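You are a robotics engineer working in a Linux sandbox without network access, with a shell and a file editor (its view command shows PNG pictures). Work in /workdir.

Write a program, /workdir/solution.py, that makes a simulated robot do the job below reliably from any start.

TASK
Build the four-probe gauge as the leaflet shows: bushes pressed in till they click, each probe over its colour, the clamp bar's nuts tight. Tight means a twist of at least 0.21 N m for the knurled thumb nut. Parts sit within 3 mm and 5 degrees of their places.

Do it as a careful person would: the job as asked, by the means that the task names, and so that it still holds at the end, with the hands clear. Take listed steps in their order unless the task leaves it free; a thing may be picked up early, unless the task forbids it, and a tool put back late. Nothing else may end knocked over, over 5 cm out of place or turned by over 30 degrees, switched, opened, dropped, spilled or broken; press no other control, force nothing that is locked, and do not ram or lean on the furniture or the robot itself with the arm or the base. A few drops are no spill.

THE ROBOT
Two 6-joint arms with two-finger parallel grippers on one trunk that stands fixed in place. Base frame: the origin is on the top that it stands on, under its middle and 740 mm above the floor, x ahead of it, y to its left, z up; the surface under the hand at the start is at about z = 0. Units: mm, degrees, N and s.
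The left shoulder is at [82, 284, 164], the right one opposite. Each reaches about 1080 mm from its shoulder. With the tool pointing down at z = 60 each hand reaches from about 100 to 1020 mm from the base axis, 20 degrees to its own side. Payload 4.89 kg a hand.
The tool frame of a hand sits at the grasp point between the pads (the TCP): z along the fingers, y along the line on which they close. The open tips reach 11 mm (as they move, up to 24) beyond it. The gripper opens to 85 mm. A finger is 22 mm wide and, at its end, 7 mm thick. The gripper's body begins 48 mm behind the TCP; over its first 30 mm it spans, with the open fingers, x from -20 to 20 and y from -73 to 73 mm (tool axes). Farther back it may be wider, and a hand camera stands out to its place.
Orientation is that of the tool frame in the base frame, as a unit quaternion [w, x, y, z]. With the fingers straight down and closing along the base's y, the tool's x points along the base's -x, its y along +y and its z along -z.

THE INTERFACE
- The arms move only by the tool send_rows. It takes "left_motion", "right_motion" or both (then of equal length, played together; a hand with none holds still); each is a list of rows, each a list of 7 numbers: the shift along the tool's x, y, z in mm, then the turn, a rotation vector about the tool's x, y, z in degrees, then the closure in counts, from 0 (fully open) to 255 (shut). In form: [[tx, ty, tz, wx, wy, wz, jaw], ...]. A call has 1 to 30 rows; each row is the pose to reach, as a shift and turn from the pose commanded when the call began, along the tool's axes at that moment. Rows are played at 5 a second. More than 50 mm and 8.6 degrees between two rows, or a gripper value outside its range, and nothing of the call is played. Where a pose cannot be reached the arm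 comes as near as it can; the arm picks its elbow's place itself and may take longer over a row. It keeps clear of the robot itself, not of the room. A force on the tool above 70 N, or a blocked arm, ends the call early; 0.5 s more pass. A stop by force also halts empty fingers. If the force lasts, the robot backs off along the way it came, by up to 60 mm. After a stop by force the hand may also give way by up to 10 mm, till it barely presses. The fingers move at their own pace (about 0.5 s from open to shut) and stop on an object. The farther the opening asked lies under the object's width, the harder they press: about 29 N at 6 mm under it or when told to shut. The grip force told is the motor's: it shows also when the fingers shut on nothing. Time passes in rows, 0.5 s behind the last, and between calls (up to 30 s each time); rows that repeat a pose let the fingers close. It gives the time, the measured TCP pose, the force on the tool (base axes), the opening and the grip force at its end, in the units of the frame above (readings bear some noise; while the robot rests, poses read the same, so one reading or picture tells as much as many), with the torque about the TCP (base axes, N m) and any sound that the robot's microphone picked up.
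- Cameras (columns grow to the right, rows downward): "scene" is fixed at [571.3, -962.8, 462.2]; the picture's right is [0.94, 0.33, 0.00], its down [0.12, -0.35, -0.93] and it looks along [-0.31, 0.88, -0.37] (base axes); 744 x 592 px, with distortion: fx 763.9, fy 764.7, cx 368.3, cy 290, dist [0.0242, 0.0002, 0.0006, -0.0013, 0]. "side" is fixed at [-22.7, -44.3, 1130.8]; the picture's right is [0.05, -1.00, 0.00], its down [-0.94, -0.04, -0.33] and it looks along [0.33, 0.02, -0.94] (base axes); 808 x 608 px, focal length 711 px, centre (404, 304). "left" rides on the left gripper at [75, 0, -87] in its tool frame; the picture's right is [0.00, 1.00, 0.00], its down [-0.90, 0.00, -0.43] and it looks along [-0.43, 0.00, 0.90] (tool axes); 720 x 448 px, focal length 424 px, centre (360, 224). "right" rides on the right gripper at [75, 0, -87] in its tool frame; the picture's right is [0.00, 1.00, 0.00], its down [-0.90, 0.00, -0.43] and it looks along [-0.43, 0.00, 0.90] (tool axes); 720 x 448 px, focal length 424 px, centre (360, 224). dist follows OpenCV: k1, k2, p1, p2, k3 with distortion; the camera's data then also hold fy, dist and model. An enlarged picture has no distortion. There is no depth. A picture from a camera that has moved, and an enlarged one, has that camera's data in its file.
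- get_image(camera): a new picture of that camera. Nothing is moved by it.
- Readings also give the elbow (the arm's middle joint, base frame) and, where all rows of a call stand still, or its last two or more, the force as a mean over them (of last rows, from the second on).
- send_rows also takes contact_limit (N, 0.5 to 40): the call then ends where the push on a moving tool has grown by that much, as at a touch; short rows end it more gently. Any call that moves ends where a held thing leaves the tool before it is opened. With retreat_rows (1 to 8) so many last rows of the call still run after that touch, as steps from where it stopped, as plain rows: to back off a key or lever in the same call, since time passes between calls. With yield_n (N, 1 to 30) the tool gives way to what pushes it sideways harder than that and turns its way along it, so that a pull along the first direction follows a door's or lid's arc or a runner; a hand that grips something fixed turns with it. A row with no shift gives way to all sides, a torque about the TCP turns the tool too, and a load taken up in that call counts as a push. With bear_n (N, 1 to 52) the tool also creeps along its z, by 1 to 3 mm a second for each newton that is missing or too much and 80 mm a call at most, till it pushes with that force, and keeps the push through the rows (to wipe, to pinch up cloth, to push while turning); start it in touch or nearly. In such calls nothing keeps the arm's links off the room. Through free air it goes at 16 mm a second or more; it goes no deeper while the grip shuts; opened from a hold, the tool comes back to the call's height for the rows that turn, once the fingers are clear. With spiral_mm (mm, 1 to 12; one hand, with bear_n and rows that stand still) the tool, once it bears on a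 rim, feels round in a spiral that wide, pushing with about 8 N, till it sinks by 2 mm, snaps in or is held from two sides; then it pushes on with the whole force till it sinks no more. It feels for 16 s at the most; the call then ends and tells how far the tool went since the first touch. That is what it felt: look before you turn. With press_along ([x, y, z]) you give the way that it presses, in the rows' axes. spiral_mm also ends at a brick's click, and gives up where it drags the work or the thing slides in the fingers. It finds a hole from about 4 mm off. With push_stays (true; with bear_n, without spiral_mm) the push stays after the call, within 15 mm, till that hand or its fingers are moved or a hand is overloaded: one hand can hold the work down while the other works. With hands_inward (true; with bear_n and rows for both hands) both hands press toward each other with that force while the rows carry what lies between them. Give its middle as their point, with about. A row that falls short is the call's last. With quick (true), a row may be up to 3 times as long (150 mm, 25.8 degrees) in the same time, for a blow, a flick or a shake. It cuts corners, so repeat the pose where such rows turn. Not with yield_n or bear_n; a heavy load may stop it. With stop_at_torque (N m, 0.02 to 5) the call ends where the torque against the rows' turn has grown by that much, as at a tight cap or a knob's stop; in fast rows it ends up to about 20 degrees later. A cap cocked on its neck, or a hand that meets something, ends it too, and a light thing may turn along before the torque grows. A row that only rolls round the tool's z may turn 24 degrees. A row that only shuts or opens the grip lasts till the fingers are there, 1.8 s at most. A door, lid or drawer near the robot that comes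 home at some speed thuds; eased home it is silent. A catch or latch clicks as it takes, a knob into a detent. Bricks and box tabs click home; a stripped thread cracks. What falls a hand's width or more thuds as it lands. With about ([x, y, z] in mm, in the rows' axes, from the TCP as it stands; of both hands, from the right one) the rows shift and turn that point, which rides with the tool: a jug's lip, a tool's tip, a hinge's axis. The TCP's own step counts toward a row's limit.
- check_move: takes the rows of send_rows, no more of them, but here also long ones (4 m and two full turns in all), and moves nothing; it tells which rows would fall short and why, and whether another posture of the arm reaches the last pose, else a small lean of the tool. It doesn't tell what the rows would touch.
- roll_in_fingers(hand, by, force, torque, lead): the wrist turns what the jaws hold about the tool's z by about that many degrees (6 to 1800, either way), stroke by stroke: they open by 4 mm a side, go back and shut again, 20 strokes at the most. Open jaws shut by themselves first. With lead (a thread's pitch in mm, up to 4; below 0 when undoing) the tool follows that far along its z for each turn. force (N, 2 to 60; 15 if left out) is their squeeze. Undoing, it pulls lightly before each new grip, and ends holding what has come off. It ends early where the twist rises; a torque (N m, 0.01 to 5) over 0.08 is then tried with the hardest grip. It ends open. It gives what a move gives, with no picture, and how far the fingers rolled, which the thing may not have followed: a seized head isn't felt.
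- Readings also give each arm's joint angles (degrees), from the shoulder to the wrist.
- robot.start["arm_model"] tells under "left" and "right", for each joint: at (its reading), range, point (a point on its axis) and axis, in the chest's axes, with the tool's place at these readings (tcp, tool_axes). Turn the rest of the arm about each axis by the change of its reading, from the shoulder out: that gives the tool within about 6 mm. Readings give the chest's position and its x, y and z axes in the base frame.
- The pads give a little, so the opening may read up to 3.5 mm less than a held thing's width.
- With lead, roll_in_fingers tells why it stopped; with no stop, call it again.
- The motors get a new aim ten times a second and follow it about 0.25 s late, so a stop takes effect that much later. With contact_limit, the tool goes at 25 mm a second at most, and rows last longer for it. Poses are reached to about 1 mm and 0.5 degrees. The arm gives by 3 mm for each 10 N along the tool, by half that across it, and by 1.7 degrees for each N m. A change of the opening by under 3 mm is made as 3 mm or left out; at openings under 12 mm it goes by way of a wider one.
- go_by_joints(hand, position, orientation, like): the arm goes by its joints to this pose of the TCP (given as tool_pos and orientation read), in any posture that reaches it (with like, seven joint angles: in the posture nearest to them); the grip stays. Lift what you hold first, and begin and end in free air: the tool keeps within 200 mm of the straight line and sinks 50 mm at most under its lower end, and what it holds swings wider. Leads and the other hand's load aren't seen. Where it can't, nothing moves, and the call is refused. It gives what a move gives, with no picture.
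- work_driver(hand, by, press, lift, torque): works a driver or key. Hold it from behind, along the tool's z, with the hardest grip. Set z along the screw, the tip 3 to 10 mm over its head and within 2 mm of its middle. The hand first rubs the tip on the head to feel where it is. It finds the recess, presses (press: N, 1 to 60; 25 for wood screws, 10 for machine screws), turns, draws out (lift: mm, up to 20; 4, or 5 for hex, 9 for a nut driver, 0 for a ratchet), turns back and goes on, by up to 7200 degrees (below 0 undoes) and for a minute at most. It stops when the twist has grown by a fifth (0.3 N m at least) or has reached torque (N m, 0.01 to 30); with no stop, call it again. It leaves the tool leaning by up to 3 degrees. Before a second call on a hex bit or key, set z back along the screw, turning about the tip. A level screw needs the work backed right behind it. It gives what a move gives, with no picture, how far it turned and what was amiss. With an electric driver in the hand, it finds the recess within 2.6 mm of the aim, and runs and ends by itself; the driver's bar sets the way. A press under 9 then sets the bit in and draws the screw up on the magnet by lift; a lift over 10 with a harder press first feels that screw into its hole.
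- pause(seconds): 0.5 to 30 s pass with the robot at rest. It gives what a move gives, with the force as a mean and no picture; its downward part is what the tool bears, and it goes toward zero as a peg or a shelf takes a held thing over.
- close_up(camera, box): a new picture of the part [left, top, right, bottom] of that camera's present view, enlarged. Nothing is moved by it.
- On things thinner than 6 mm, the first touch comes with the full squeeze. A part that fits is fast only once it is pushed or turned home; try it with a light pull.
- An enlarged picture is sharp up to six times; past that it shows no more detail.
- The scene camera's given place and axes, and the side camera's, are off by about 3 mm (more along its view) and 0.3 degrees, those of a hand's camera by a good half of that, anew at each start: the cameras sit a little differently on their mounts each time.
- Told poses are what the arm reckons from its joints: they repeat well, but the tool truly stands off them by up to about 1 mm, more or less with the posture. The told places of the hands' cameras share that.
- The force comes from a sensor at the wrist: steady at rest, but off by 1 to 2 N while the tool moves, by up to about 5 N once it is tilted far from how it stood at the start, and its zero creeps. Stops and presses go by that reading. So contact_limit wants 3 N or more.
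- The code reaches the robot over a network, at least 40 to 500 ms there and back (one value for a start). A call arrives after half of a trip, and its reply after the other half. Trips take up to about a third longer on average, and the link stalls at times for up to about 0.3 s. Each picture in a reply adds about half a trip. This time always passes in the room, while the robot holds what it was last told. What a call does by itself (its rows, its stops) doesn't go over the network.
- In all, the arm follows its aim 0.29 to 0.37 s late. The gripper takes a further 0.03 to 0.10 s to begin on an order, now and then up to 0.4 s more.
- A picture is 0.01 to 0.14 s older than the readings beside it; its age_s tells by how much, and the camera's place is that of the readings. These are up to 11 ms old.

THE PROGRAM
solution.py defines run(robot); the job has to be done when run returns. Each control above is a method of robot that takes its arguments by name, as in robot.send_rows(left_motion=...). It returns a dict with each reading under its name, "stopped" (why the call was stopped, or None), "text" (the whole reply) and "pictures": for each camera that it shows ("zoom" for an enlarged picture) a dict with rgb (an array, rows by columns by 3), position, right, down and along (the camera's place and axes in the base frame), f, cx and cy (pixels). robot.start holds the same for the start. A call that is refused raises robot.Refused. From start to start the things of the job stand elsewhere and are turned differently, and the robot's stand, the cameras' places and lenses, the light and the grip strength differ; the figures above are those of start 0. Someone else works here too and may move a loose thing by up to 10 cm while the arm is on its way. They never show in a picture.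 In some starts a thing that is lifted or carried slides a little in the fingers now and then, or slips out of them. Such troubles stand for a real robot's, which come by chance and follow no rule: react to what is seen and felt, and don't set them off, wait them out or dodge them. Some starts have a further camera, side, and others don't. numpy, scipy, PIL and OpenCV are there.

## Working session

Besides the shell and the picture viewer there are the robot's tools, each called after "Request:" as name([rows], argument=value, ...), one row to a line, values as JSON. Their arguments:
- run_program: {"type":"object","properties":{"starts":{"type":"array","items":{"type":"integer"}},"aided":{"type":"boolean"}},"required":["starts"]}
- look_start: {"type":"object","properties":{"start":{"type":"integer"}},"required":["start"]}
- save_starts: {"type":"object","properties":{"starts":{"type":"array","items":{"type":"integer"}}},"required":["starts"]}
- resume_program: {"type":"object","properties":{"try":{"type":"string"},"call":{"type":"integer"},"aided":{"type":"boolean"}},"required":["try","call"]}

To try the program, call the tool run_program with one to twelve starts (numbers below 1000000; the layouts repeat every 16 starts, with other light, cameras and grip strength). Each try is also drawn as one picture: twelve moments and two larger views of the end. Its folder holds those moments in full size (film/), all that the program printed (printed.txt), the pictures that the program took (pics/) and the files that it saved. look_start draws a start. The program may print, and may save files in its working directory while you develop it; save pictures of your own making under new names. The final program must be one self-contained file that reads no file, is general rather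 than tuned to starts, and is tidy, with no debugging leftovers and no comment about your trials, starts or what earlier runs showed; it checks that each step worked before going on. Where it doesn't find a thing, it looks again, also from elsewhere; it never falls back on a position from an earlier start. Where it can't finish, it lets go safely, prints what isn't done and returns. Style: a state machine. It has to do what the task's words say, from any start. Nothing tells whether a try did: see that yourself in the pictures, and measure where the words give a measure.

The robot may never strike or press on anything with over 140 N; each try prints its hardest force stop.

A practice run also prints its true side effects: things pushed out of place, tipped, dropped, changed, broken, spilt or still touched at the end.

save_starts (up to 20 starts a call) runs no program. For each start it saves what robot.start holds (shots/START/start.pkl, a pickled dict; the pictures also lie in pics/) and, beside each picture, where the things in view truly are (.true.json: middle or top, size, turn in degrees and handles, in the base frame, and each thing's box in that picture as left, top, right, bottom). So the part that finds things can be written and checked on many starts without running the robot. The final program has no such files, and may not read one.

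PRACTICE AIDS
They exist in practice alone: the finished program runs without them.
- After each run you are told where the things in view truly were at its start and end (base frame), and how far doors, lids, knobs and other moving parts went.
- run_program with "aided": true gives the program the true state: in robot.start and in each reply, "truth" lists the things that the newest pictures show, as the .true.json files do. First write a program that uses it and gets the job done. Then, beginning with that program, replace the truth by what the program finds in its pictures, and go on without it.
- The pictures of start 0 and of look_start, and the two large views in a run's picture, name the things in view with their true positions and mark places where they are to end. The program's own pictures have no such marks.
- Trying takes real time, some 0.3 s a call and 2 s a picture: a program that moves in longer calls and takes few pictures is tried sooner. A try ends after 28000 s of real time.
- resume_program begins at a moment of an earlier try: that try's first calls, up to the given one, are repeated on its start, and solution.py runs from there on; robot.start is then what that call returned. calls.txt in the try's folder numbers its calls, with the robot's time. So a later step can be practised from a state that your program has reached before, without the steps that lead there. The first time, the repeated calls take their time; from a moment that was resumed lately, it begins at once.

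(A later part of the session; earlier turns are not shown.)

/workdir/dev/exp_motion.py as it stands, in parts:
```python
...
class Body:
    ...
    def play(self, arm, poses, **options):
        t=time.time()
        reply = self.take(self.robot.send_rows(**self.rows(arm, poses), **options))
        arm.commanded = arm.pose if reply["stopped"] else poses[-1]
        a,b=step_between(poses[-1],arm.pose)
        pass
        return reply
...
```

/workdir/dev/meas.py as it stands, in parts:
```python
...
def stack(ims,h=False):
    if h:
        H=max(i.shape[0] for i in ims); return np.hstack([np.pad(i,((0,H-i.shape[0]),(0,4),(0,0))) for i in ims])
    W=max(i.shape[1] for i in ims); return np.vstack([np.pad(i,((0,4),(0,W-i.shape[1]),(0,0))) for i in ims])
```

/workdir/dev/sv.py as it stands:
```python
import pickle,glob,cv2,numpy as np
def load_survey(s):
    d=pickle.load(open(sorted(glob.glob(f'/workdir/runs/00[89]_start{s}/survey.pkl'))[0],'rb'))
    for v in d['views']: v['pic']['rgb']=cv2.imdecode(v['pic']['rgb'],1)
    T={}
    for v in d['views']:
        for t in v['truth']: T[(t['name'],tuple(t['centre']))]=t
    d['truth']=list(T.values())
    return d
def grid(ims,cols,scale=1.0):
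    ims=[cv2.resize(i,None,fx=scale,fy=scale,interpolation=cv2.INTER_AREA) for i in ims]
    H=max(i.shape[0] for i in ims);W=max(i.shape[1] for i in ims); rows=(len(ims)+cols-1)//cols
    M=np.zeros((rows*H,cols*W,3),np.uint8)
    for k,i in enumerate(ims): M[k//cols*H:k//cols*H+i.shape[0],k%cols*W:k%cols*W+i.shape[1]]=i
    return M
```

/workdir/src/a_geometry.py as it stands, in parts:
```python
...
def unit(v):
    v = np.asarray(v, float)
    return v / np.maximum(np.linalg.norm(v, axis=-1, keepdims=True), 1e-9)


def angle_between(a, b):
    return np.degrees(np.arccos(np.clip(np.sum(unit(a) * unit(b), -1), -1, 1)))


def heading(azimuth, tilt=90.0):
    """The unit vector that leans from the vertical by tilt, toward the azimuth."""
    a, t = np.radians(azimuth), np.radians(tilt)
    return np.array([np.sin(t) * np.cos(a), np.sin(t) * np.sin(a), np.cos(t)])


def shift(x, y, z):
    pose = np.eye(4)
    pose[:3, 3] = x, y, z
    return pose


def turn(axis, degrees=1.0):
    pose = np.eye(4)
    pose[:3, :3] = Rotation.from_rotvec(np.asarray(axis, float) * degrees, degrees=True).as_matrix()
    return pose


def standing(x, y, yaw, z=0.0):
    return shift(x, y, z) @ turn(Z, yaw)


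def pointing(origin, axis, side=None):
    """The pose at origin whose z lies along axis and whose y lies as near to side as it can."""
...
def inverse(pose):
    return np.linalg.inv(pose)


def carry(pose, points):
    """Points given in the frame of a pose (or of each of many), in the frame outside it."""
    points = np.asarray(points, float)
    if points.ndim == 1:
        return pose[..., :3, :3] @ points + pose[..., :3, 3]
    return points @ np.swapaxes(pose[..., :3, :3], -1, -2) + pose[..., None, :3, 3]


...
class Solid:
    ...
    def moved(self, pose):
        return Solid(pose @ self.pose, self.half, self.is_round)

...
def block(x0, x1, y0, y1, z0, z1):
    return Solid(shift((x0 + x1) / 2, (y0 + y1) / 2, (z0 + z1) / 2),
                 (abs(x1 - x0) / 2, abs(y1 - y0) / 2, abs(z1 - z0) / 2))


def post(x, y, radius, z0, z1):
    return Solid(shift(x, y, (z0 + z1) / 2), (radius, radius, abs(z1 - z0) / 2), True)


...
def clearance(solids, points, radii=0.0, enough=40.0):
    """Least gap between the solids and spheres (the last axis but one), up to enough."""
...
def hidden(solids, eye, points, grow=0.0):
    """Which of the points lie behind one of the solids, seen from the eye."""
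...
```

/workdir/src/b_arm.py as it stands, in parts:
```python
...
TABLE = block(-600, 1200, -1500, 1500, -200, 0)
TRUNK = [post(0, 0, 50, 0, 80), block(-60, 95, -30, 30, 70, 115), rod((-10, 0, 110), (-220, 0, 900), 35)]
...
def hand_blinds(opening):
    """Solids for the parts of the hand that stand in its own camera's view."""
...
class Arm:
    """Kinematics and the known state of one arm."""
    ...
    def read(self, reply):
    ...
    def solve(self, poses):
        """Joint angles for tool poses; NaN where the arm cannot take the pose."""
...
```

View /workdir/v/m0.png

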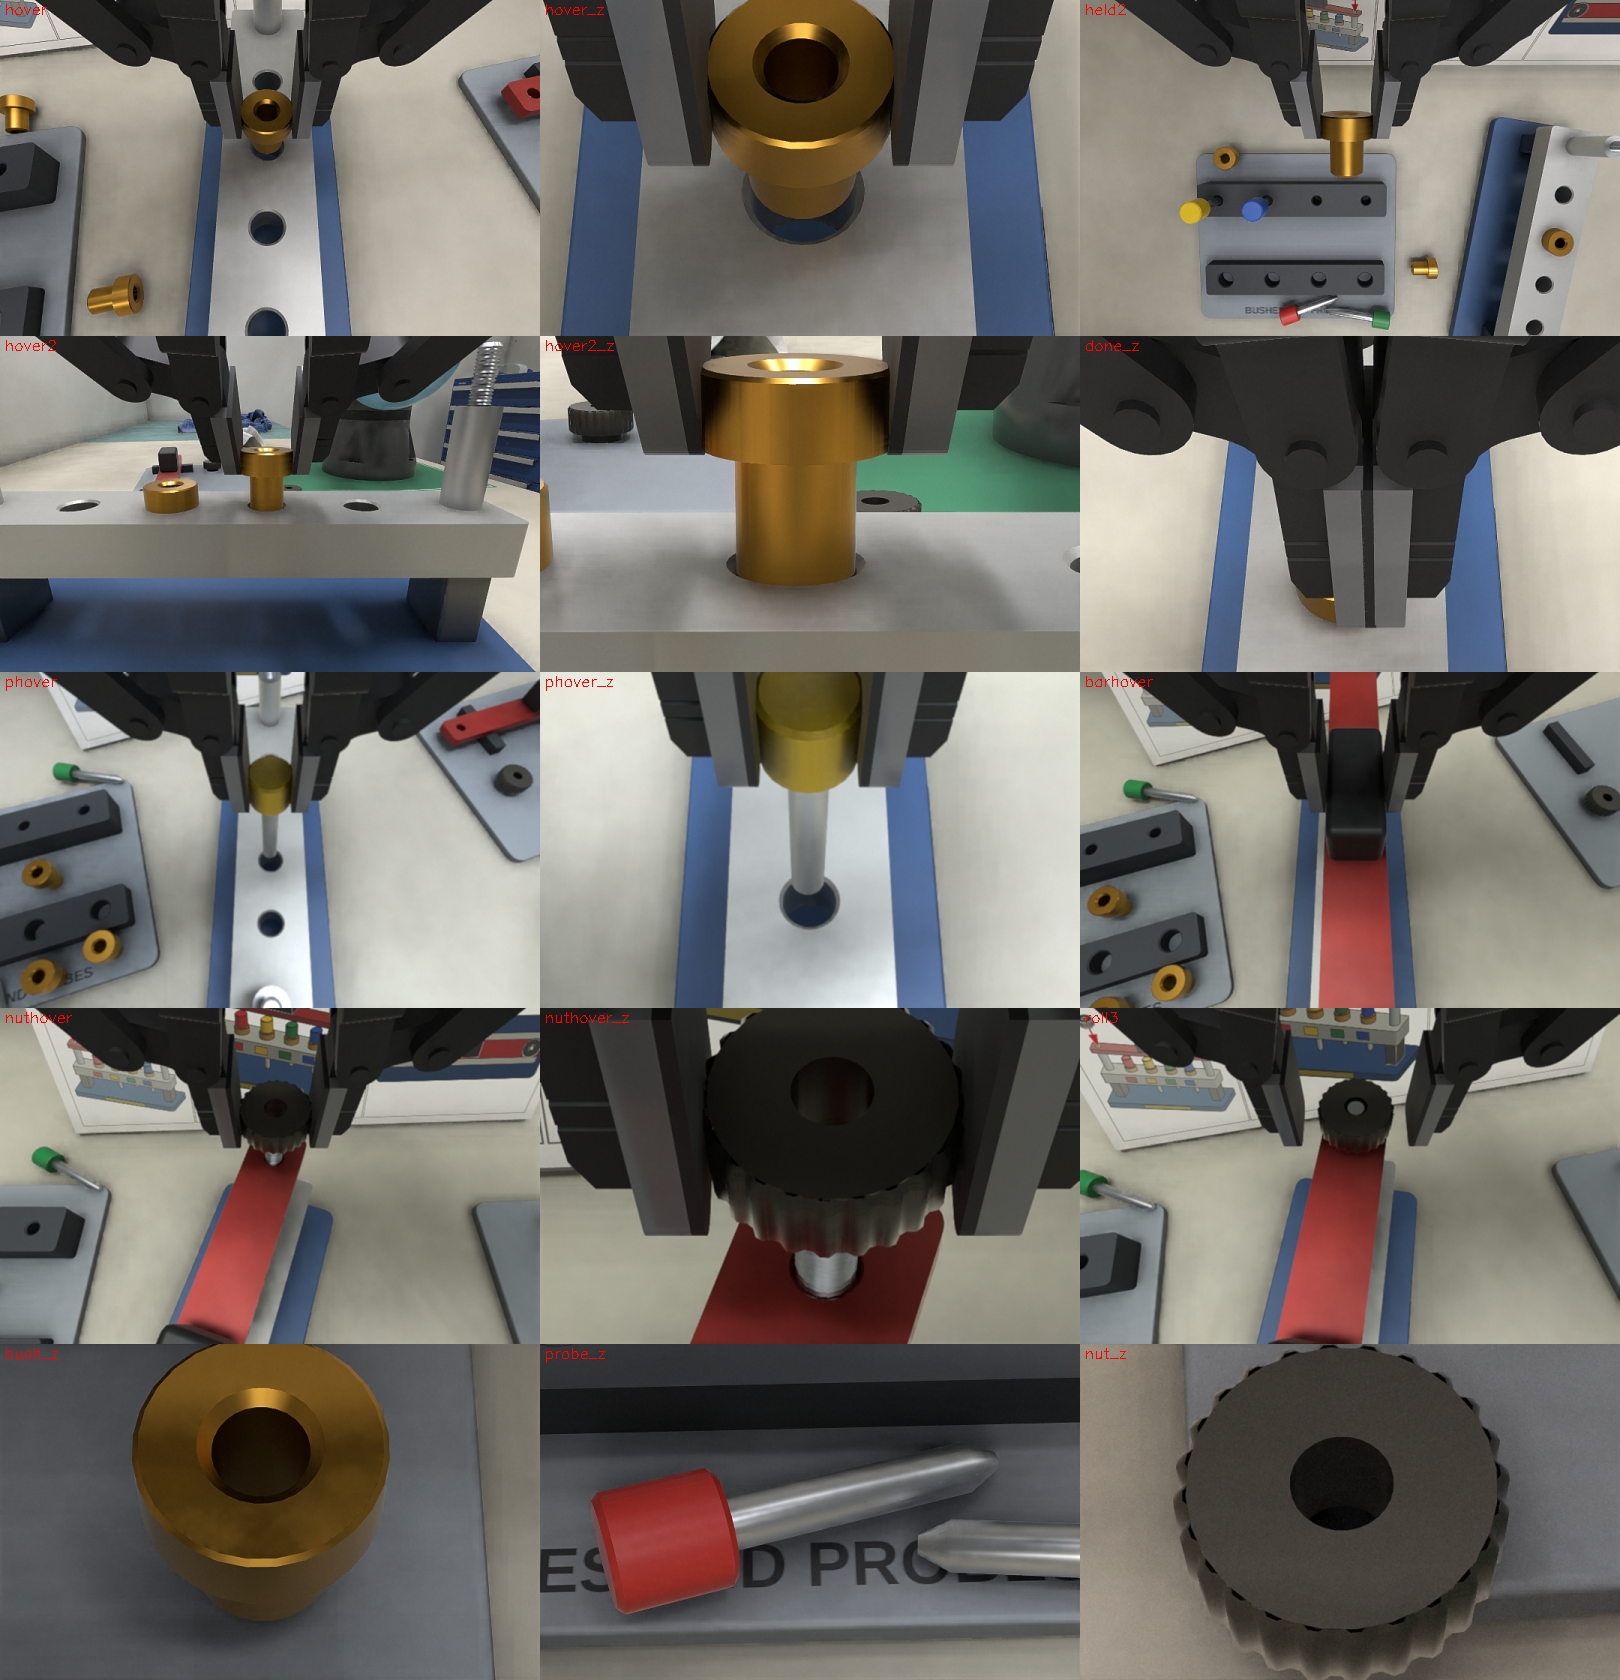

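```bash
cd /workdir; cat > dev/colors.py <<'E'
exec(open('/workdir/dev/sv.py').read()); exec(open('/workdir/src/a_geometry.py').read()); exec(open('/workdir/src/b_arm.py').read())
np.set_printoptions(precision=2,suppress=True,linewidth=160)
def proj(pic,P):
    d=np.asarray(P,float)-pic['position']; z=d@pic['along']
    return np.stack([pic['cx']+pic['f']*(d@pic['right'])/z,pic['cy']+pic['f']*(d@pic['down'])/z],-1)
S={}
for s in range(16):
    d=load_survey(s); W={}
    for h in('left','right'):
        px=np.concatenate([v['pic']['rgb'][::4,::4].reshape(-1,3) for v in d['views'] if v['arm']==h]).astype(float)
        lum=px.mean(1); W[h]=np.median(px[lum>np.percentile(lum,60)],0)
    print(s,W)
    T={t['name']:t for t in d['truth']}
    def loc(n): t=T[n]; return standing(*t['centre'][:2],t['yaw'])
    F,B,Q,Bar=loc('gauge frame'),loc('bush board'),loc('clamp bar board'),loc('red clamp bar')
    occ=[block(-117,117,-22,22,50,72).moved(F),block(-92,92,29,61,8,34).moved(B)]
    pts={'base':carry(F,[(x,y,12) for x in(-80,0,80) for y in(-38,38)]),'beam':carry(F,[(x,0,72.5) for x in(-40,0,40,80)]),
     'board':np.vstack([carry(B,[(x,0,8) for x in(-80,0,80)]),carry(Q,[(x,-20,8) for x in(-80,0,80)])]),'rack':carry(B,[(x,45,34.5) for x in(0,48)]),
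     'bar':carry(Bar,[(x,0,28) for x in(-80,50,80)]),'table':np.array([(150,50,0),(470,350,0),(430,-520,0),(150,-150,0)]),'mat':np.array([(170,-520,0)]),
     'yellow':np.array([np.r_[T['yellow gauge probe']['centre'][:2],80]]),'blue':np.array([np.r_[T['blue gauge probe']['centre'][:2],74]]),
     'brass':np.array([np.add(t['centre'],o) for t in d['truth'] if 'guide' in t['name'] for o in((7,0,8),(-7,0,8),(0,7,8),(0,-7,8)) if t['tilt']==0]),
     'nut':np.array([np.add(t['centre'],o) for t in d['truth'] if 'nut' in t['name'] for o in((9,0,5),(-9,0,5))])}
    for v in d['views']:
        p=v['pic']; im=cv2.GaussianBlur(p['rgb'].astype(np.float32),(0,0),.8)/W[v['arm']].astype(np.float32); hsv=cv2.cvtColor(im,cv2.COLOR_RGB2HSV)
        bl=[b.moved(v['pose']) for b in hand_blinds(85)]
        for k,P in pts.items():
            uv=proj(p,P).astype(int); ok=(uv[:,0]>2)&(uv[:,0]<717)&(uv[:,1]>2)&(uv[:,1]<445)&~hidden(bl+occ,p['position'],P,0)
            for u,w in uv[ok]: S.setdefault(k,[]).append(np.r_[hsv[w,u],im[w,u,2]/im[w,u,0]])
        for k,(a,b) in dict(red=(-25,15),green=(90,175)).items():
            c=np.array(T[k+' gauge probe']['centre']); uv=proj(p,c).astype(int)
            if 40<uv[0]<680 and 40<uv[1]<408:
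                w=hsv[uv[1]-40:uv[1]+40,uv[0]-40:uv[0]+40].reshape(-1,3).copy(); w[w[:,0]>300,0]-=360
                m=(w[:,0]>a)&(w[:,0]<b)&(w[:,1]>.3)
                if m.sum()>100: S.setdefault(k,[]).append(np.r_[np.median(w[m],0),0])
for k,v in S.items():
    v=np.array(v); print(k,len(v),*[np.percentile(v[:,i],[2,10,50,90,98]) for i in range(4)])
E
python3 dev/colors.py
```

```text
0 {'left': array([169., 163., 155.]), 'right': array([208., 204., 196.])}
1 {'left': array([186., 176., 160.]), 'right': array([199., 189., 170.])}
2 {'left': array([217., 219., 213.]), 'right': array([194., 191., 181.])}
3 {'left': array([197., 187., 166.]), 'right': array([187., 180., 159.])}
4 {'left': array([175., 167., 155.]), 'right': array([174., 173., 166.])}
5 {'left': array([213., 192., 161.]), 'right': array([213., 191., 164.])}
6 {'left': array([201., 198., 184.]), 'right': array([196., 192., 174.])}
7 {'left': array([183., 180., 171.]), 'right': array([180., 174., 155.])}
8 {'left': array([204., 204., 195.]), 'right': array([168., 165., 157.])}
9 {'left': array([193., 194., 186.]), 'right': array([169., 167., 151.])}
10 {'left': array([207., 196., 176.]), 'right': array([206., 201., 181.])}
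11 {'left': array([188., 190., 180.]), 'right': array([174., 175., 165.])}
12 {'left': array([175., 181., 173.]), 'right': array([163., 160., 151.])}
13 {'left': array([192., 186., 173.]), 'right': array([173., 163., 149.])}
14 {'left': array([214., 197., 173.]), 'right': array([212., 200., 179.])}
15 {'left': array([211., 209., 193.]), 'right': array([210., 213., 198.])}
board 517 [ 36.92 215.82 219.25 221.61 251.25] [0.02 0.15 0.16 0.18 0.66] [0.33 0.58 0.77 0.95 1.1 ] [0.34 1.08 1.19 1.21 1.22]
rack 186 [216.5  218.36 221.89 225.01 228.08] [0.1  0.14 0.16 0.18 0.56] [0.27 0.33 0.43 0.52 1.11] [1.11 1.16 1.19 1.21 2.27]
table 189 [ 14.92  30.69  64.37 218.95 339.6 ] [0.   0.   0.01 0.02 0.03] [0.83 0.87 0.99 1.1  1.14] [0.97 0.98 0.99 1.01 1.02]
yellow 67 [47.66 48.6  49.29 51.98 56.1 ] [0.5  0.57 0.74 0.77 0.79] [0.87 0.89 1.09 1.27 1.3 ] [0.21 0.23 0.26 0.43 0.5 ]
blue 77 [222.15 222.6  223.2  224.19 224.89] [0.56 0.6  0.67 0.71 0.72] [0.73 0.81 0.94 1.18 1.25] [2.25 2.51 3.06 3.45 3.59]
brass 962 [28.36 36.63 38.6  51.87 89.78] [0.06 0.38 0.66 0.74 0.87] [0.28 0.51 0.81 1.31 1.42] [0.13 0.26 0.34 0.62 0.98]
red 58 [-1.57 -1.01  0.68  1.39  2.39] [0.54 0.59 0.63 0.69 0.71] [0.54 0.62 0.83 0.98 1.04] [0. 0. 0. 0. 0.]
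base 379 [218.57 219.1  220.04 221.11 222.03] [0.3  0.42 0.47 0.53 0.56] [0.56 0.64 0.77 0.86 0.94] [1.43 1.72 1.9  2.13 2.26]
beam 300 [217.24 219.21 223.01 226.26 229.37] [0.05 0.06 0.08 0.09 0.11] [0.87 0.97 1.14 1.31 1.44] [1.06 1.07 1.09 1.1  1.13]
green 74 [139.87 140.6  143.17 144.32 144.67] [0.45 0.47 0.53 0.56 0.58] [0.46 0.51 0.64 0.73 0.74] [0. 0. 0. 0. 0.]
bar 201 [  0.03   0.64 358.97 359.72 359.97] [0.53 0.55 0.59 0.62 0.63] [0.63 0.71 0.81 0.98 1.04] [0.37 0.38 0.42 0.47 0.49]
nut 253 [  2.33  18.1  211.14 316.27 353.92] [0.   0.01 0.02 0.08 0.13] [0.17 0.25 0.38 0.55 0.7 ] [0.87 0.94 0.99 1.02 1.06]
mat 32 [156.08 157.08 158.92 161.51 216.6 ] [0.16 0.42 0.44 0.47 0.47] [0.56 0.57 0.62 0.66 0.9 ] [1.2  1.45 1.51 1.57 1.6 ]
```

```bash
cd /workdir; cat > src/c_models.py <<'E'
# --------------------------------------------------------------------------------------------
# Models of the things
# --------------------------------------------------------------------------------------------

BASE_TOP, BEAM_TOP, POST_TOP, BAR_TOP, STUD_TOP = 12.0, 72.0, 112.0, 120.0, 134.0
HOLES, STUDS = (-60.0, -20.0, 20.0, 60.0), (-102.0, 102.0)
BOARD_TOP, BUSH_HEAD, THREAD_PITCH = 8.0, 9.0, 1.25
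PROBE_LENGTHS = {"red": 62.0, "yellow": 80.0, "green": 68.0, "blue": 74.0}


def circle(x, y, radius, z, count=32):
    a = np.linspace(0, 2 * np.pi, count + 1)
    return np.column_stack([x + radius * np.cos(a), y + radius * np.sin(a), z + 0 * a])


def lathe(x, y, *rings):
    """Points on rings, each given as (radius, z), round an upright axis."""
    return np.vstack([circle(x, y, radius, z)[1:] for radius, z in rings])


def segment(a, b):
    return np.linspace(a, b, int(np.linalg.norm(np.subtract(b, a)) / 4) + 2)


def sides(x0, x1, y0, y1, z, corner=4.0):
    """The four sides of a level rectangle, without its corners."""
    return ([segment((x0 + corner, y, z), (x1 - corner, y, z)) for y in (y0, y1)]
            + [segment((x, y0 + corner, z), (x, y1 - corner, z)) for x in (x0, x1)])


def slab(half_x, half_y, z0, z1, corner):
    """Points that span a level slab with rounded corners."""
    return np.vstack([lathe(sx * (half_x - corner), sy * (half_y - corner), (corner, z0), (corner, z1))
                      for sx in (-1, 1) for sy in (-1, 1)])


class Shape:
    """What a thing is made of and what shows of it, in its own frame.

    bodies are (colour, points): convex pieces whose outlines show. edges are lines that show.
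    marks are (colour, z, rectangles with weights): a coarse top view by which to find the thing.
    """

    def __init__(self, solids, bodies=(), edges=(), marks=()):
        self.solids, self.bodies, self.edges, self.marks = list(solids), list(bodies), list(edges), marks

    def joined(self, other, pose):
        return Shape(self.solids + [solid.moved(pose) for solid in other.solids],
                     self.bodies + [(colour, carry(pose, points)) for colour, points in other.bodies],
                     self.edges + [carry(pose, edge) for edge in other.edges], self.marks)


class Part(Shape):
    """A small turned part. Its z runs from the tip to the head, its origin is mid-head.

    sections are (radius, z0, z1), the head first; a bore shows as a ring on an end face.
    """

    def __init__(self, kind, colour, sections, bodies, bores=()):
        super().__init__([post(0, 0, *section) for section in sections], bodies,
                         [circle(0, 0, radius, z) for radius, z in bores])
        self.kind, self.colour, self.sections = kind, colour, sections
        self.tip, self.top = sections[-1][1], sections[0][2]
        self.skin = np.vstack([circle(0, 0, radius, z, 12)[1:] for radius, z0, z1 in sections
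                               for z in np.linspace(z0, z1, int((z1 - z0) / 7) + 2)])


def probe_shape(colour):
    tip = 9 - PROBE_LENGTHS[colour]
    return Part("probe", colour, [(9, -9, 9), (4, tip, -9)],
                [(colour, lathe(0, 0, (8.2, -9), (9, -8.2), (9, 8), (8, 9))),
                 (None, lathe(0, 0, (1.5, tip), (4, tip + 6), (4, -9)))])


BUSH = Part("bush", "brass", [(11, -4.5, 4.5), (7, -20.5, -4.5)],
            [("brass", lathe(0, 0, (11, -4.5), (11, 3.9), (10.4, 4.5))),
             ("brass", lathe(0, 0, (6, -20.5), (7, -19.5), (7, -4.5)))])
NUT = Part("nut", "black", [(14, -7.5, 7.5)],
           [("black", lathe(0, 0, (13.3, -7.5), (13.9, -6.8), (13.9, 6.8), (13.3, 7.5)))],
           bores=[(4.3, -7.5), (4.3, 7.5)])
PROBES = {colour: probe_shape(colour) for colour in PROBE_LENGTHS}

BAR = Shape([block(-116, 116, -13, 13, 0, 8), block(-25, 25, -11, 11, 8, 34)],
            [("red", slab(116, 13, 0, 8, 4))], [circle(x, 0, 4.6, 8) for x in STUDS],
            [("red", 28, [(-1, -128, 128, -25, 25), (2, -116, -30, -13, 13), (2, 30, 116, -13, 13)])])

FRAME = Shape(
    [block(-125, 125, -45, 45, 0, BASE_TOP), block(-117, 117, -22, 22, 50, BEAM_TOP)]
    + [block(x - 11, x + 11, -18, 18, BASE_TOP, 50) for x in (-100, 100)]
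    + [post(x, 0, 8.5, BEAM_TOP, POST_TOP) for x in STUDS] + [post(x, 0, 4, POST_TOP, STUD_TOP) for x in STUDS],
    [("base", slab(125, 45, 0, BASE_TOP, 6))]
    + [(None, lathe(x, 0, (8.5, BEAM_TOP), (8.5, POST_TOP))) for x in STUDS]
    + [(None, lathe(x, 0, (4, POST_TOP), (4, STUD_TOP - 1), (3, STUD_TOP))) for x in STUDS],
    sides(-117, 117, -22, 22, BEAM_TOP) + sides(-117, 117, -22, 22, 50)
    + [circle(x, 0, 8.3, BEAM_TOP) for x in HOLES],
    [("base", BASE_TOP, [(-1, -140, 140, -60, 60), (1, -125, 125, -45, 45),
                         (2, -125, 125, -45, -20), (2, -125, 125, 20, 45)])])

BUSH_BOARD = Shape(
    [block(-105, 105, -90, 90, 0, BOARD_TOP), block(-92, 92, 29, 61, BOARD_TOP, 34),
     block(-92, 92, -56, -24, BOARD_TOP, 22)],
    [("board", slab(105, 90, 0, BOARD_TOP, 8))],
    sides(-92, 92, 29, 61, 34) + sides(-92, 92, -56, -24, 22)
    + [circle(x, 45, 4.8, 34, 12) for x in (-72, -24, 24, 72)]
    + [circle(x, -40, 7.5, 22, 16) for x in (-72, -24, 24, 72)],
    [("board", BOARD_TOP, [(-0.3, -120, 120, -105, 105), (0.6, -105, 105, -90, 90)]),
     ("dark", 34, [(-1, -102, 102, 14, 76), (3, -92, 92, 29, 61)]),
     ("dark", 22, [(-1, -102, 102, -71, -9), (3, -92, 92, -56, -24)])])

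BAR_BOARD = Shape(
    [block(-125, 125, -90, 90, 0, BOARD_TOP)] + [block(x - 6, x + 6, 15, 75, BOARD_TOP, 20) for x in (-70, 70)],
    [("board", slab(125, 90, 0, BOARD_TOP, 8))],
    sides(-76, -64, 15, 75, 20, 1) + sides(64, 76, 15, 75, 20, 1),
    [("board", BOARD_TOP, [(-1, -140, 140, -105, 105), (2, -125, 125, -90, 90)]),
     ("dark", 20, [(8, -76, -64, 15, 75), (8, 64, 76, 15, 75), (-2, -85, 85, -90, 0)])])

LEAFLET_FACE = shift(0, -96, 0) @ turn(X, 62)
LEAFLET = Shape(
    [block(-210, 210, 0, 300, -120, 3).moved(LEAFLET_FACE)], [],
    [carry(LEAFLET_FACE, edge) for edge in sides(-210, 210, 0, 300, 2)],
    [("line", 3, [(-1, -250, 250, -116, -92), (3, -210, 210, -100, -92)]),
     ("line", 50, [(-0.15, -250, 250, -90, -40), (0.3, -210, 210, -90, -40)])])


class Thing:
    """A shape at a pose."""

    def __init__(self, shape, pose):
        self.shape, self.pose = shape, pose

    @property
    def at(self):
        return self.pose[:3, 3]

    @property
    def axis(self):
        return self.pose[:3, 2]

    @property
    def solids(self):
        return [solid.moved(self.pose) for solid in self.shape.solids]


def solids_of(things):
    return [solid for thing in things for solid in thing.solids]


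E
cat > src/d_vision.py <<'E'
# --------------------------------------------------------------------------------------------
# Seeing
# --------------------------------------------------------------------------------------------

# Hue from and to, least and most saturation, once the table is taken for white.
COLOURS = {"brass": (22, 62, 0.26, 1), "yellow": (44.5, 60, 0.45, 1), "red": (-18, 14, 0.33, 1),
           "green": (115, 151, 0.3, 1), "blue": (212, 236, 0.57, 1), "base": (205, 236, 0.29, 0.62),
           "board": (200, 240, 0.085, 0.27), "blue paint": (205, 240, 0.33, 1)}
WORK_AREA = np.array([(70.0, -600.0), (600.0, 500.0)])


def ramp(values, middle, width):
    return np.clip((values - middle) / width + 0.5, 0, 1)


def look_up(image, pixels):
    """The image's values between its pixels."""
    flat = pixels.reshape(-1, pixels.shape[-2], 2).astype(np.float32)
    values = cv2.remap(image, flat, None, cv2.INTER_LINEAR, borderMode=cv2.BORDER_REPLICATE)
    return values.reshape(pixels.shape[:-1] + image.shape[2:])


class View:
    """One picture of a hand's camera, with the parts of the robot that stood in its way."""

    def __init__(self, picture, arm, blinds):
        self.rgb = cv2.GaussianBlur(np.asarray(picture["rgb"], np.float32), (0, 0), 0.7)
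        self.told = shift(*picture["position"])
        self.told[:3, :3] = np.column_stack([picture[key] for key in ("right", "down", "along")])
        self.focal, self.centre = picture["f"], np.array([picture["cx"], picture["cy"]]) - 0.5
        self.size = np.array(self.rgb.shape[1::-1])
        self.arm, self.blinds, self.maps = arm, blinds, {}

    @property
    def camera(self):
        return self.told @ self.arm.mount_error

    @property
    def eye(self):
        return self.camera[:3, 3]

    def project(self, points):
        """Pixels of points, and the size of a pixel at each."""
        camera = self.camera
        local = (points - camera[:3, 3]) @ camera[:3, :3]
        grain = np.maximum(local[..., 2], 1e-3) / self.focal
        return local[..., :2] / grain[..., None] + self.centre, grain

    def rays(self, pixels):
        """Ways from the eye through pixels, each 1 mm deep."""
        level = (pixels - self.centre) / self.focal
        return np.concatenate([level, np.ones_like(level[..., :1])], -1) @ self.camera[:3, :3].T

    def within(self, pixels, margin=2):
        return np.all((pixels > margin) & (pixels < self.size - 1 - margin), -1)

    def shows(self, points, solids=()):
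        seen = self.within(self.project(points)[0])
        seen[seen] = ~hidden(self.blinds, self.eye, points[seen], 1.0)
        seen[seen] = ~hidden(solids, self.eye, points[seen], -0.6)
        return seen

    def table_grain(self):
        """The size of a pixel on the table, in the middle of the picture."""
        return self.eye[2] / max(-self.rays(self.size / 2.0)[2], 0.6) / self.focal

    def darkness(self, width):
        """How much darker each pixel is than what lies round dark spots of up to that width."""
        value, scale = self.rgb.max(2), min(1.0, 20 * self.table_grain() / width)
        small = cv2.resize(value, None, fx=scale, fy=scale, interpolation=cv2.INTER_AREA)
        span = int(width * scale / self.table_grain()) | 1
        around = cv2.morphologyEx(small, cv2.MORPH_CLOSE, np.ones((span, span), np.uint8))
        return 1 - value / (cv2.resize(around, value.shape[::-1]) + 1)

    def colour(self, name):
        """How much each pixel is of that colour, from 0 to 1."""
        if name not in self.maps:
            hue, saturation, _ = cv2.split(cv2.cvtColor(self.rgb / self.arm.white, cv2.COLOR_RGB2HSV))
            if name == "line":
                share = ramp(self.darkness(7), 0.2, 0.3)
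            elif name == "dark":
                share = ramp(self.darkness(55), 0.27, 0.2)
            elif name == "black":
                share = ramp(self.darkness(42), 0.25, 0.2) * (1 - ramp(saturation, 0.13, 0.1))
            else:
                low, high, least, most = COLOURS[name]
                off = np.abs((hue - (low + high) / 2 + 180) % 360 - 180)
                share = (1 - ramp(off, (high - low) / 2, 4)) * ramp(saturation, least, min(0.16, least))
                share *= (1 - ramp(saturation, most, 0.06) * (most < 1)) * ramp(self.rgb.max(2), 20, 16)
            self.maps[name] = share.astype(np.float32)
        return self.maps[name]


def table_white(views):
    """The colour of the bare table, which fills most of the bright part of the views."""
    pixels = np.concatenate([view.rgb[::4, ::4].reshape(-1, 3) for view in views])
    brightness = pixels.mean(1)
    return np.median(pixels[brightness > np.percentile(brightness, 60)], 0).astype(np.float32)


def outline(view, points, spacing):
    """Spots along the outline of a convex piece, with the way that the outline runs there."""
    pixels, grain = view.project(points)
    if grain.min() * view.focal < 20:
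        return np.zeros((0, 3)), np.zeros((0, 3))
    order = cv2.convexHull(pixels.astype(np.float32), clockwise=False, returnPoints=False)[:, 0]
    order = np.r_[order, order[0]]
    way = np.r_[0, np.cumsum(np.linalg.norm(np.diff(pixels[order], axis=0), axis=1))] * grain.mean()
    marks = np.arange(0, way[-1], spacing)
    corners = points[order]
    spots = np.column_stack([np.interp(marks, way, corners[:, k]) for k in range(3)])
    return spots, unit(np.diff(corners, axis=0))[np.searchsorted(way, marks, "right") - 1]


def contours(view, thing, solids):
    """The visible spots of a thing's outlines and edges: (colour, spots, tangents) in its frame."""
    shape, pose, found = thing.shape, thing.pose, []
    is_part = isinstance(shape, Part)
    for colour, points in shape.bodies:
        spots, tangents = outline(view, carry(pose, points), 1.5 if is_part else 4.0)
        if is_part:
            free = ~hidden(thing.solids, view.eye, spots + 90 * unit(spots - view.eye), -0.7)
            spots, tangents = spots[free], tangents[free]
        found.append((colour, spots, tangents))
    if shape.edges:
        edges = [carry(pose, edge) for edge in shape.edges]
        found.append((None, np.vstack([(edge[1:] + edge[:-1]) / 2 for edge in edges]),
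                      np.vstack([unit(np.diff(edge, axis=0)) for edge in edges])))
    seen = view.shows(np.vstack([spots for _, spots, _ in found]), list(solids) + thing.solids)
    seen = np.split(seen, np.cumsum([len(spots) for _, spots, _ in found]))
    return [(colour, carry(inverse(pose), spots[keep]), tangents[keep] @ pose[:3, :3])
            for (colour, spots, tangents), keep in zip(found, seen) if keep.any()]


def match_edges(view, colour, spots, tangents, reach):
    """Looks for an edge across the contour at each spot.

    Gives how far off each lies, how clear it is (0 to 1), the direction in space in which that
    distance counts, and the size of a pixel there.
    """
    pixels, grain = view.project(spots)
    along = unit(view.project(spots + 0.1 * tangents)[0] - pixels)
    across = np.column_stack([along[:, 1], -along[:, 0]])
    stride = np.maximum(0.7, reach / grain / 7)
    steps = np.arange(-9, 10)
    line = pixels[:, None] + (stride[:, None] * steps)[..., None] * across[:, None]
    beside = (np.maximum(1.0, 0.4 / grain)[:, None] * along)[:, None]
    lines = np.stack([line - beside, line, line + beside])
    rgb = look_up(view.rgb, lines).mean(0)
    change = np.linalg.norm(rgb[:, 2:] - rgb[:, :-2], axis=-1)
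    strength = change / (np.linalg.norm(rgb[:, 2:] + rgb[:, :-2], axis=-1) / 2 + 60) / 0.12
    if colour is not None:
        share = look_up(view.colour(colour), lines).mean(0)
        share = np.pad(share, ((0, 0), (1, 1)), "edge")
        fall = np.clip(share[:, :-4] - share[:, 4:], 0, 1)
        change, strength = change * (fall + 0.06), strength * (fall + 0.15)
    best = 1 + np.argmax((change * np.exp(-(steps[1:-1] / 8.0) ** 2))[:, 1:-1], axis=1)
    rows = np.arange(len(best))
    before, peak, after = (change[rows, best + k] for k in (-1, 0, 1))
    between = np.clip(0.5 * (before - after) / np.minimum(before - 2 * peak + after, -1e-6), -0.5, 0.5)
    clear = np.minimum(strength[rows, best], 1) * (peak >= np.maximum(before, after))
    camera = view.camera[:3, :3]
    slant = np.sum(across * (pixels - view.centre), 1) / view.focal
    normals = np.column_stack([across, -slant]) @ camera.T
    return (best - 8 + between) * stride * grain, clear, normals, grain


def fit(thing, views, solids, doubt, reaches, play=0.4, mount_doubt=None):
    """Moves a thing till its contours lie on the edges in the views; gives how well they do.

    doubt tells how far it may be off along and about its own axes. Each view may be off by play.
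    With mount_doubt the camera's seat on its hand is corrected as well.
    """
    views = list(views)
    doubt = np.r_[doubt, np.zeros(6) if mount_doubt is None else mount_doubt, [play] * 3 * len(views)]
    total, agreement = np.zeros(len(doubt)), 0.0
    for reach in reaches:
        seen = [contours(view, thing, solids) for view in views]
        for _ in range(3):
            normal, wish, scores = np.eye(len(doubt)), -total.copy(), []
            for index, (view, groups) in enumerate(zip(views, seen)):
                own = slice(12 + 3 * index, 15 + 3 * index)
                pose, camera = shift(*total[own] * play) @ thing.pose, view.camera
                count = sum(len(spots) for _, spots, _ in groups)
                for colour, local, tangents in groups:
                    spots = carry(pose, local)
                    off, clear, normals, grain = match_edges(view, colour, spots, tangents @ pose[:3, :3].T, reach)
                    slopes = np.zeros((len(off), len(doubt)))
                    for first, frame, sign in ((0, pose, 1), (6, camera, -1)):
                        levers = np.radians(np.cross(spots - frame[:3, 3], normals))
                        slopes[:, first:first + 6] = sign * np.hstack([normals @ frame[:3, :3], levers @ frame[:3, :3]])
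                    slopes[:, own] = normals
                    slopes *= doubt
                    noise = 0.12 + 0.4 * grain
                    weight = clear / (1 + (off / (reach / 4 + noise)) ** 2) ** 2 / noise ** 2 * min(0.3, 40 / count)
                    normal += slopes.T @ (slopes * weight[:, None])
                    wish += slopes.T @ (off * weight)
                    scores.append(clear * (np.abs(off) < 0.35 + 0.8 * grain))
            step = np.linalg.solve(normal, wish)
            total += step
            step *= doubt
            thing.pose = thing.pose @ shift(*step[:3]) @ turn(step[3:6])
            if mount_doubt is not None:
                views[0].arm.mount_error = views[0].arm.mount_error @ shift(*step[6:9]) @ turn(step[9:12])
            scores = np.concatenate(scores + [np.zeros(8)])
            agreement = scores.mean()
    return agreement


ON_TABLE = (5, 5, 1, 0, 0, 3)
LOOSE = (5, 5, 5, 20, 20, 0)


def find_fixture(shape, views, solids=(), area=WORK_AREA):
    """Searches the table for a large thing; gives it and how well it fits the views."""
    cell = 4.0
    xs, ys = (np.arange(low, high, cell) for low, high in area.T)
    span = int(max(np.abs(patch[1:]).max() for _, _, patches in shape.marks for patch in patches) * 1.3 / cell)
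    layers = []
    for colour, z, patches in shape.marks:
        points = np.stack(np.meshgrid(xs, ys, [z]), -1)[:, :, 0].astype(float)
        summed, count = np.zeros(points.shape[:2], np.float32), np.full(points.shape[:2], 0.2, np.float32)
        for view in views:
            seen = view.shows(points, solids)
            summed += seen * look_up(cv2.blur(view.colour(colour), (3, 3)), view.project(points)[0])
            count += seen
        stencil = np.zeros((2 * span + 1, 2 * span + 1), np.float32)
        marks = cell * np.arange(-span, span + 1)
        for weight, x0, x1, y0, y1 in patches:
            stencil += weight * np.outer(ramp(marks, y0, cell) - ramp(marks, y1, cell),
                                         ramp(marks, x0, cell) - ramp(marks, x1, cell))
        layers.append((summed / count, stencil))
    guesses = []
    for yaw in np.arange(0, 360, 2.0):
        spin = cv2.getRotationMatrix2D((span, span), -yaw, 1)
        score = sum(cv2.filter2D(layer, -1, cv2.warpAffine(stencil, spin, stencil.shape),
                                 borderType=cv2.BORDER_CONSTANT) for layer, stencil in layers)
        row, column = np.unravel_index(score.argmax(), score.shape)
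        guesses.append((score.max(), xs[column], ys[row], yaw))
    best = max(guesses)
    reverse = max(guess for guess in guesses if abs((guess[3] - best[3]) % 360 - 180) < 5)
    results = []
    for score, x, y, yaw in (best, reverse):
        if score >= 0.8 * best[0]:
            thing = Thing(shape, standing(x, y, yaw, 20.0 * (shape is BAR)))
            results.append((fit(thing, views, solids, ON_TABLE, (6, 3, 1.5), 0.8), thing))
    agreement, thing = max(results, key=lambda result: result[0], default=(0.0, None))
    return thing, agreement


def spot_parts(shape, views, fixtures, known, most):
    """Places where the views agree on a spot of the part's colour and size, the best first."""
    size, responses, places = 2.0 * shape.sections[0][0], [], []
    for view in views:
        share, span = view.colour(shape.colour), size / view.table_grain()
        inner, outer = (cv2.blur(share, (int(k * span) | 1,) * 2) for k in (0.75, 2.2))
        response = inner - (outer * 2.2 ** 2 - inner * 0.75 ** 2) / (2.2 ** 2 - 0.75 ** 2)
        responses.append(response)
        peaks = (response > 0.25) & (response >= cv2.dilate(response, np.ones((int(span / 2) | 1,) * 2, np.uint8)))
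        pixels = np.unique(np.argwhere(peaks)[:, ::-1] // 2 * 2, axis=0).astype(float)
        rays = view.rays(pixels)[:, None]
        heights = np.arange(8.0, 150.0, 3.0)[:, None]
        places.append((view.eye + rays * (heights - view.eye[2]) / np.minimum(rays[..., 2:], -0.05)).reshape(-1, 3))
    places = np.vstack(places)
    places = places[np.all((places[:, :2] > WORK_AREA[0]) & (places[:, :2] < WORK_AREA[1]), 1)]
    if not len(places):
        return []
    reach = max(-shape.tip, shape.top) + 8
    gap = clearance(fixtures + known, places[:, None], enough=reach + 1)
    places = places[(gap > 3.5) & (np.minimum(gap, places[:, 2]) < reach)]
    if not len(places):
        return []
    seen = np.array([view.shows(places, fixtures + known) for view in views])
    votes = seen * np.array([look_up(response, view.project(places[None])[0])[0]
                             for view, response in zip(views, responses)])
    found = []
    while len(found) < most:
        scores = votes.sum(0) / (seen.sum(0) + 1.0)
        if scores.max() < 0.2:
            break
        found.append(places[scores.argmax()])
        for k, view in enumerate(views):
            way = unit(found[-1] - view.eye)
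            votes[k, np.linalg.norm(np.cross(places - found[-1], way), axis=1) < 0.8 * size] = 0
    return found


class Silhouettes:
    """Tells how well a part's coloured pieces would cover that colour round a place."""

    def __init__(self, shape, views, solids, place):
        self.pieces = [points[::2] for colour, points in shape.bodies if colour]
        self.windows = []
        steps = np.arange(-30.0, 30.0, 0.5)
        grid = np.stack(np.meshgrid(steps, steps), -1)
        for view in views:
            middle, grain = view.project(place)
            pixels = middle + grid / grain
            front = view.eye + view.rays(pixels) * (grain * view.focal - 4)
            gain = (2 * look_up(view.colour(shape.colour), pixels) - 0.9) * view.shows(front, solids)
            self.windows.append((view, middle, grain, gain))

    def score(self, pose):
        gained = area = 0.0
        for view, middle, grain, gain in self.windows:
            mask = np.zeros(gain.shape, np.uint8)
            for points in self.pieces:
                corners = ((view.project(carry(pose, points))[0] - middle) * grain + 30) * 2
                cv2.fillConvexPoly(mask, cv2.convexHull((corners * 8).astype(np.int32)), 1, shift=3)
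            gained += gain[mask > 0].sum() / 4
            area += (np.count_nonzero(gain) > 0.2 * gain.size)
        return gained / max(area, 1)


def shaft_score(thing, views, solids):
    """How much the pictures change across a probe's shaft rather than along it."""
    spots = carry(thing.pose, np.linspace((0, 0, -13), (0, 0, thing.shape.tip + 7), 12))
    scores = [0.0]
    for view in views:
        across = unit(np.cross(thing.axis, spots[0] - view.eye))
        band = spots[:, None] + np.arange(-6.0, 6.1, 1.0)[:, None] * across
        seen = view.shows(spots, solids)
        if seen.sum() > 5:
            value = np.log(look_up(view.rgb, view.project(band[seen])[0]).mean(-1) + 30)
            profile = np.median(value, 0)
            scores.append(np.sort(np.abs(np.diff(profile)))[:-2].sum())
    return min(1.0, np.sum(scores) / max(len(scores) - 1, 1) / 0.6)


def fit_part(shape, views, solids, place):
    """Finds how the part near that place stands or lies; gives it and how well it fits."""
    views = [view for view in views if view.shows(place[None], solids)[0]]
    views = sorted(views, key=lambda view: view.project(place)[1])[:4]
    if not views:
        return None, 0.0
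    silhouettes = Silhouettes(shape, views, solids, place)
    middle = {"bush": -7.0}.get(shape.kind, 0.0)
    tilts = {"bush": (45, 76, 95, 135), "probe": (40, 70, 83, 95, 110), "nut": (20, 45, 90)}[shape.kind]
    axes = [Z, -Z] + [heading(azimuth, tilt) for tilt in tilts
                      for azimuth in np.arange(0, 360, 6 if shape.kind == "probe" else 20)]
    area = np.pi * shape.sections[0][0] ** 2 * (1.15 if shape.kind == "nut" else 1.4)
    guesses = []
    for axis in axes:
        thing = Thing(shape, pointing(place - middle * axis, axis))
        if carry(thing.pose, shape.skin)[:, 2].min() > -9:
            score = silhouettes.score(thing.pose) / area
            guesses.append((score + (0.5 * shaft_score(thing, views, solids) if shape.kind == "probe" else 0), thing))
    guesses.sort(key=lambda guess: -guess[0] - (guess[1].axis[2] ** 2 > 0.99))
    tried, results = [], []
    for _, thing in guesses:
        if len(tried) < 6 and all(angle_between(thing.axis, axis) > 28 for axis in tried):
            tried.append(thing.axis.copy())
            agreement = fit(thing, views, solids, LOOSE, (5, 2.5, 1.2), 0.6)
            sunk = -min(clearance(solids + [TABLE], carry(thing.pose, shape.skin)) + 3, 0)
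            results.append(((agreement + silhouettes.score(thing.pose) / area) / 2 - 0.03 * sunk, thing))
    score, thing = max(results, key=lambda result: result[0], default=(0.0, None))
    if thing and shape.kind == "nut" and thing.axis[2] < 0:
        thing.pose = thing.pose @ turn(Y, 180)
    return thing, score


E
cat > dev/lib.py <<'E'
import time,sys
exec(open('/workdir/dev/sv.py').read())
for f in ('a_geometry','b_arm','c_models','d_vision'): exec(compile(open(f'/workdir/src/{f}.py').read(),f'/workdir/src/{f}.py','exec'))
np.set_printoptions(precision=2,suppress=True,linewidth=180)
def survey_views(s):
    d=load_survey(s); arms={h:Arm(h,d['start']) for h in('left','right')}; views=[]
    for v in d['views']:
        for a,q,p in zip(arms.values(),v['angles'],v['poses']): a.angles=q; a.pose=p
        a=arms[v['arm']]; o=arms['left' if a.name=='right' else 'right']
        views.append(View(v['pic'],a,[b.moved(a.pose) for b in hand_blinds(85)]+a.solids()[:3]+o.solids()+TRUNK))
    for a in arms.values(): a.white=table_white([v for v in views if v.arm is a])
    return views,d['truth'],arms
def draw(view,things,solids=(),scale=1,im=None,col=(0,255,0)):
    if im is None: im=cv2.resize(view.rgb[:,:,::-1].clip(0,255).astype(np.uint8),None,fx=scale,fy=scale,interpolation=cv2.INTER_CUBIC)
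    for t in things:
        for c,sp,tg in contours(view,t,[s for o in things if o is not t for s in o.solids]+list(solids)):
            for u,v in (view.project(carry(t.pose,sp))[0]+.5)*scale-.5:
                cv2.circle(im,(int(u*16),int(v*16)),10,col if c else (255,0,255),-1,cv2.LINE_AA,4)
    return im
def yaw_of(T): return np.degrees(np.arctan2(T[1,0],T[0,0]))
E
cat > dev/t2.py <<'E'
exec(open('/workdir/dev/lib.py').read())
for s in map(int,sys.argv[1:]):
    views,truth,arms=survey_views(s); T={t['name']:t for t in truth}; things=[]; out=f'{s:2d} '
    for name,shape in (('gauge frame',FRAME),('red clamp bar',BAR),('leaflet',LEAFLET),('bush board',BUSH_BOARD),('clamp bar board',BAR_BOARD)):
        t0=time.time(); th,q=find_fixture(shape,views,solids_of(things)); things.append(th); t=T[name]
        out+=f"| {name[-9:]} {th.at[:2]-t['centre'][:2]} z{th.at[2]:.1f} {(yaw_of(th.pose)-t['yaw']+180)%360-180:.1f} q{q:.2f} {time.time()-t0:.1f}s"
    print(out)
    cv2.imwrite(f'v/s{s}.png',grid([draw(v,things)[::-1,::-1] for v in views[1:5]+views[7:11]],2,1))
E
python3 dev/t2.py 1 2 5
```

```text
 1 | uge frame [-1.46 -2.4 ] z0.5 -0.1 q0.73 1.2s| clamp bar [-1.05 -0.11] z17.2 0.2 q0.88 0.9s| leaflet [ 2.01 -1.68] z0.7 -0.4 q0.70 2.8s| ush board [-0.9  -2.98] z1.2 0.0 q0.64 3.5s| bar board [-1.58 -0.5 ] z-3.6 0.2 q0.61 1.9s
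 2 | uge frame [-0.02  0.83] z0.5 180.0 q0.81 1.6s| clamp bar [-0.96 -0.41] z18.7 0.1 q0.91 1.2s| leaflet [ 2.57 -1.56] z1.4 -0.0 q0.94 2.3s| ush board [0.92 0.21] z-1.7 -0.4 q0.66 3.0s| bar board [-1.31 -0.17] z-1.4 0.1 q0.66 1.9s
 5 | uge frame [-1.39 -0.02] z-0.0 -179.5 q0.67 1.5s| clamp bar [0.08 1.22] z17.6 -179.5 q0.91 1.4s| leaflet [2.1  0.96] z0.6 0.1 q0.94 2.9s| ush board [-1.86 -0.74] z0.2 -0.3 q0.60 3.7s| bar board [-0.24  0.76] z-3.6 0.5 q0.64 1.8s
```

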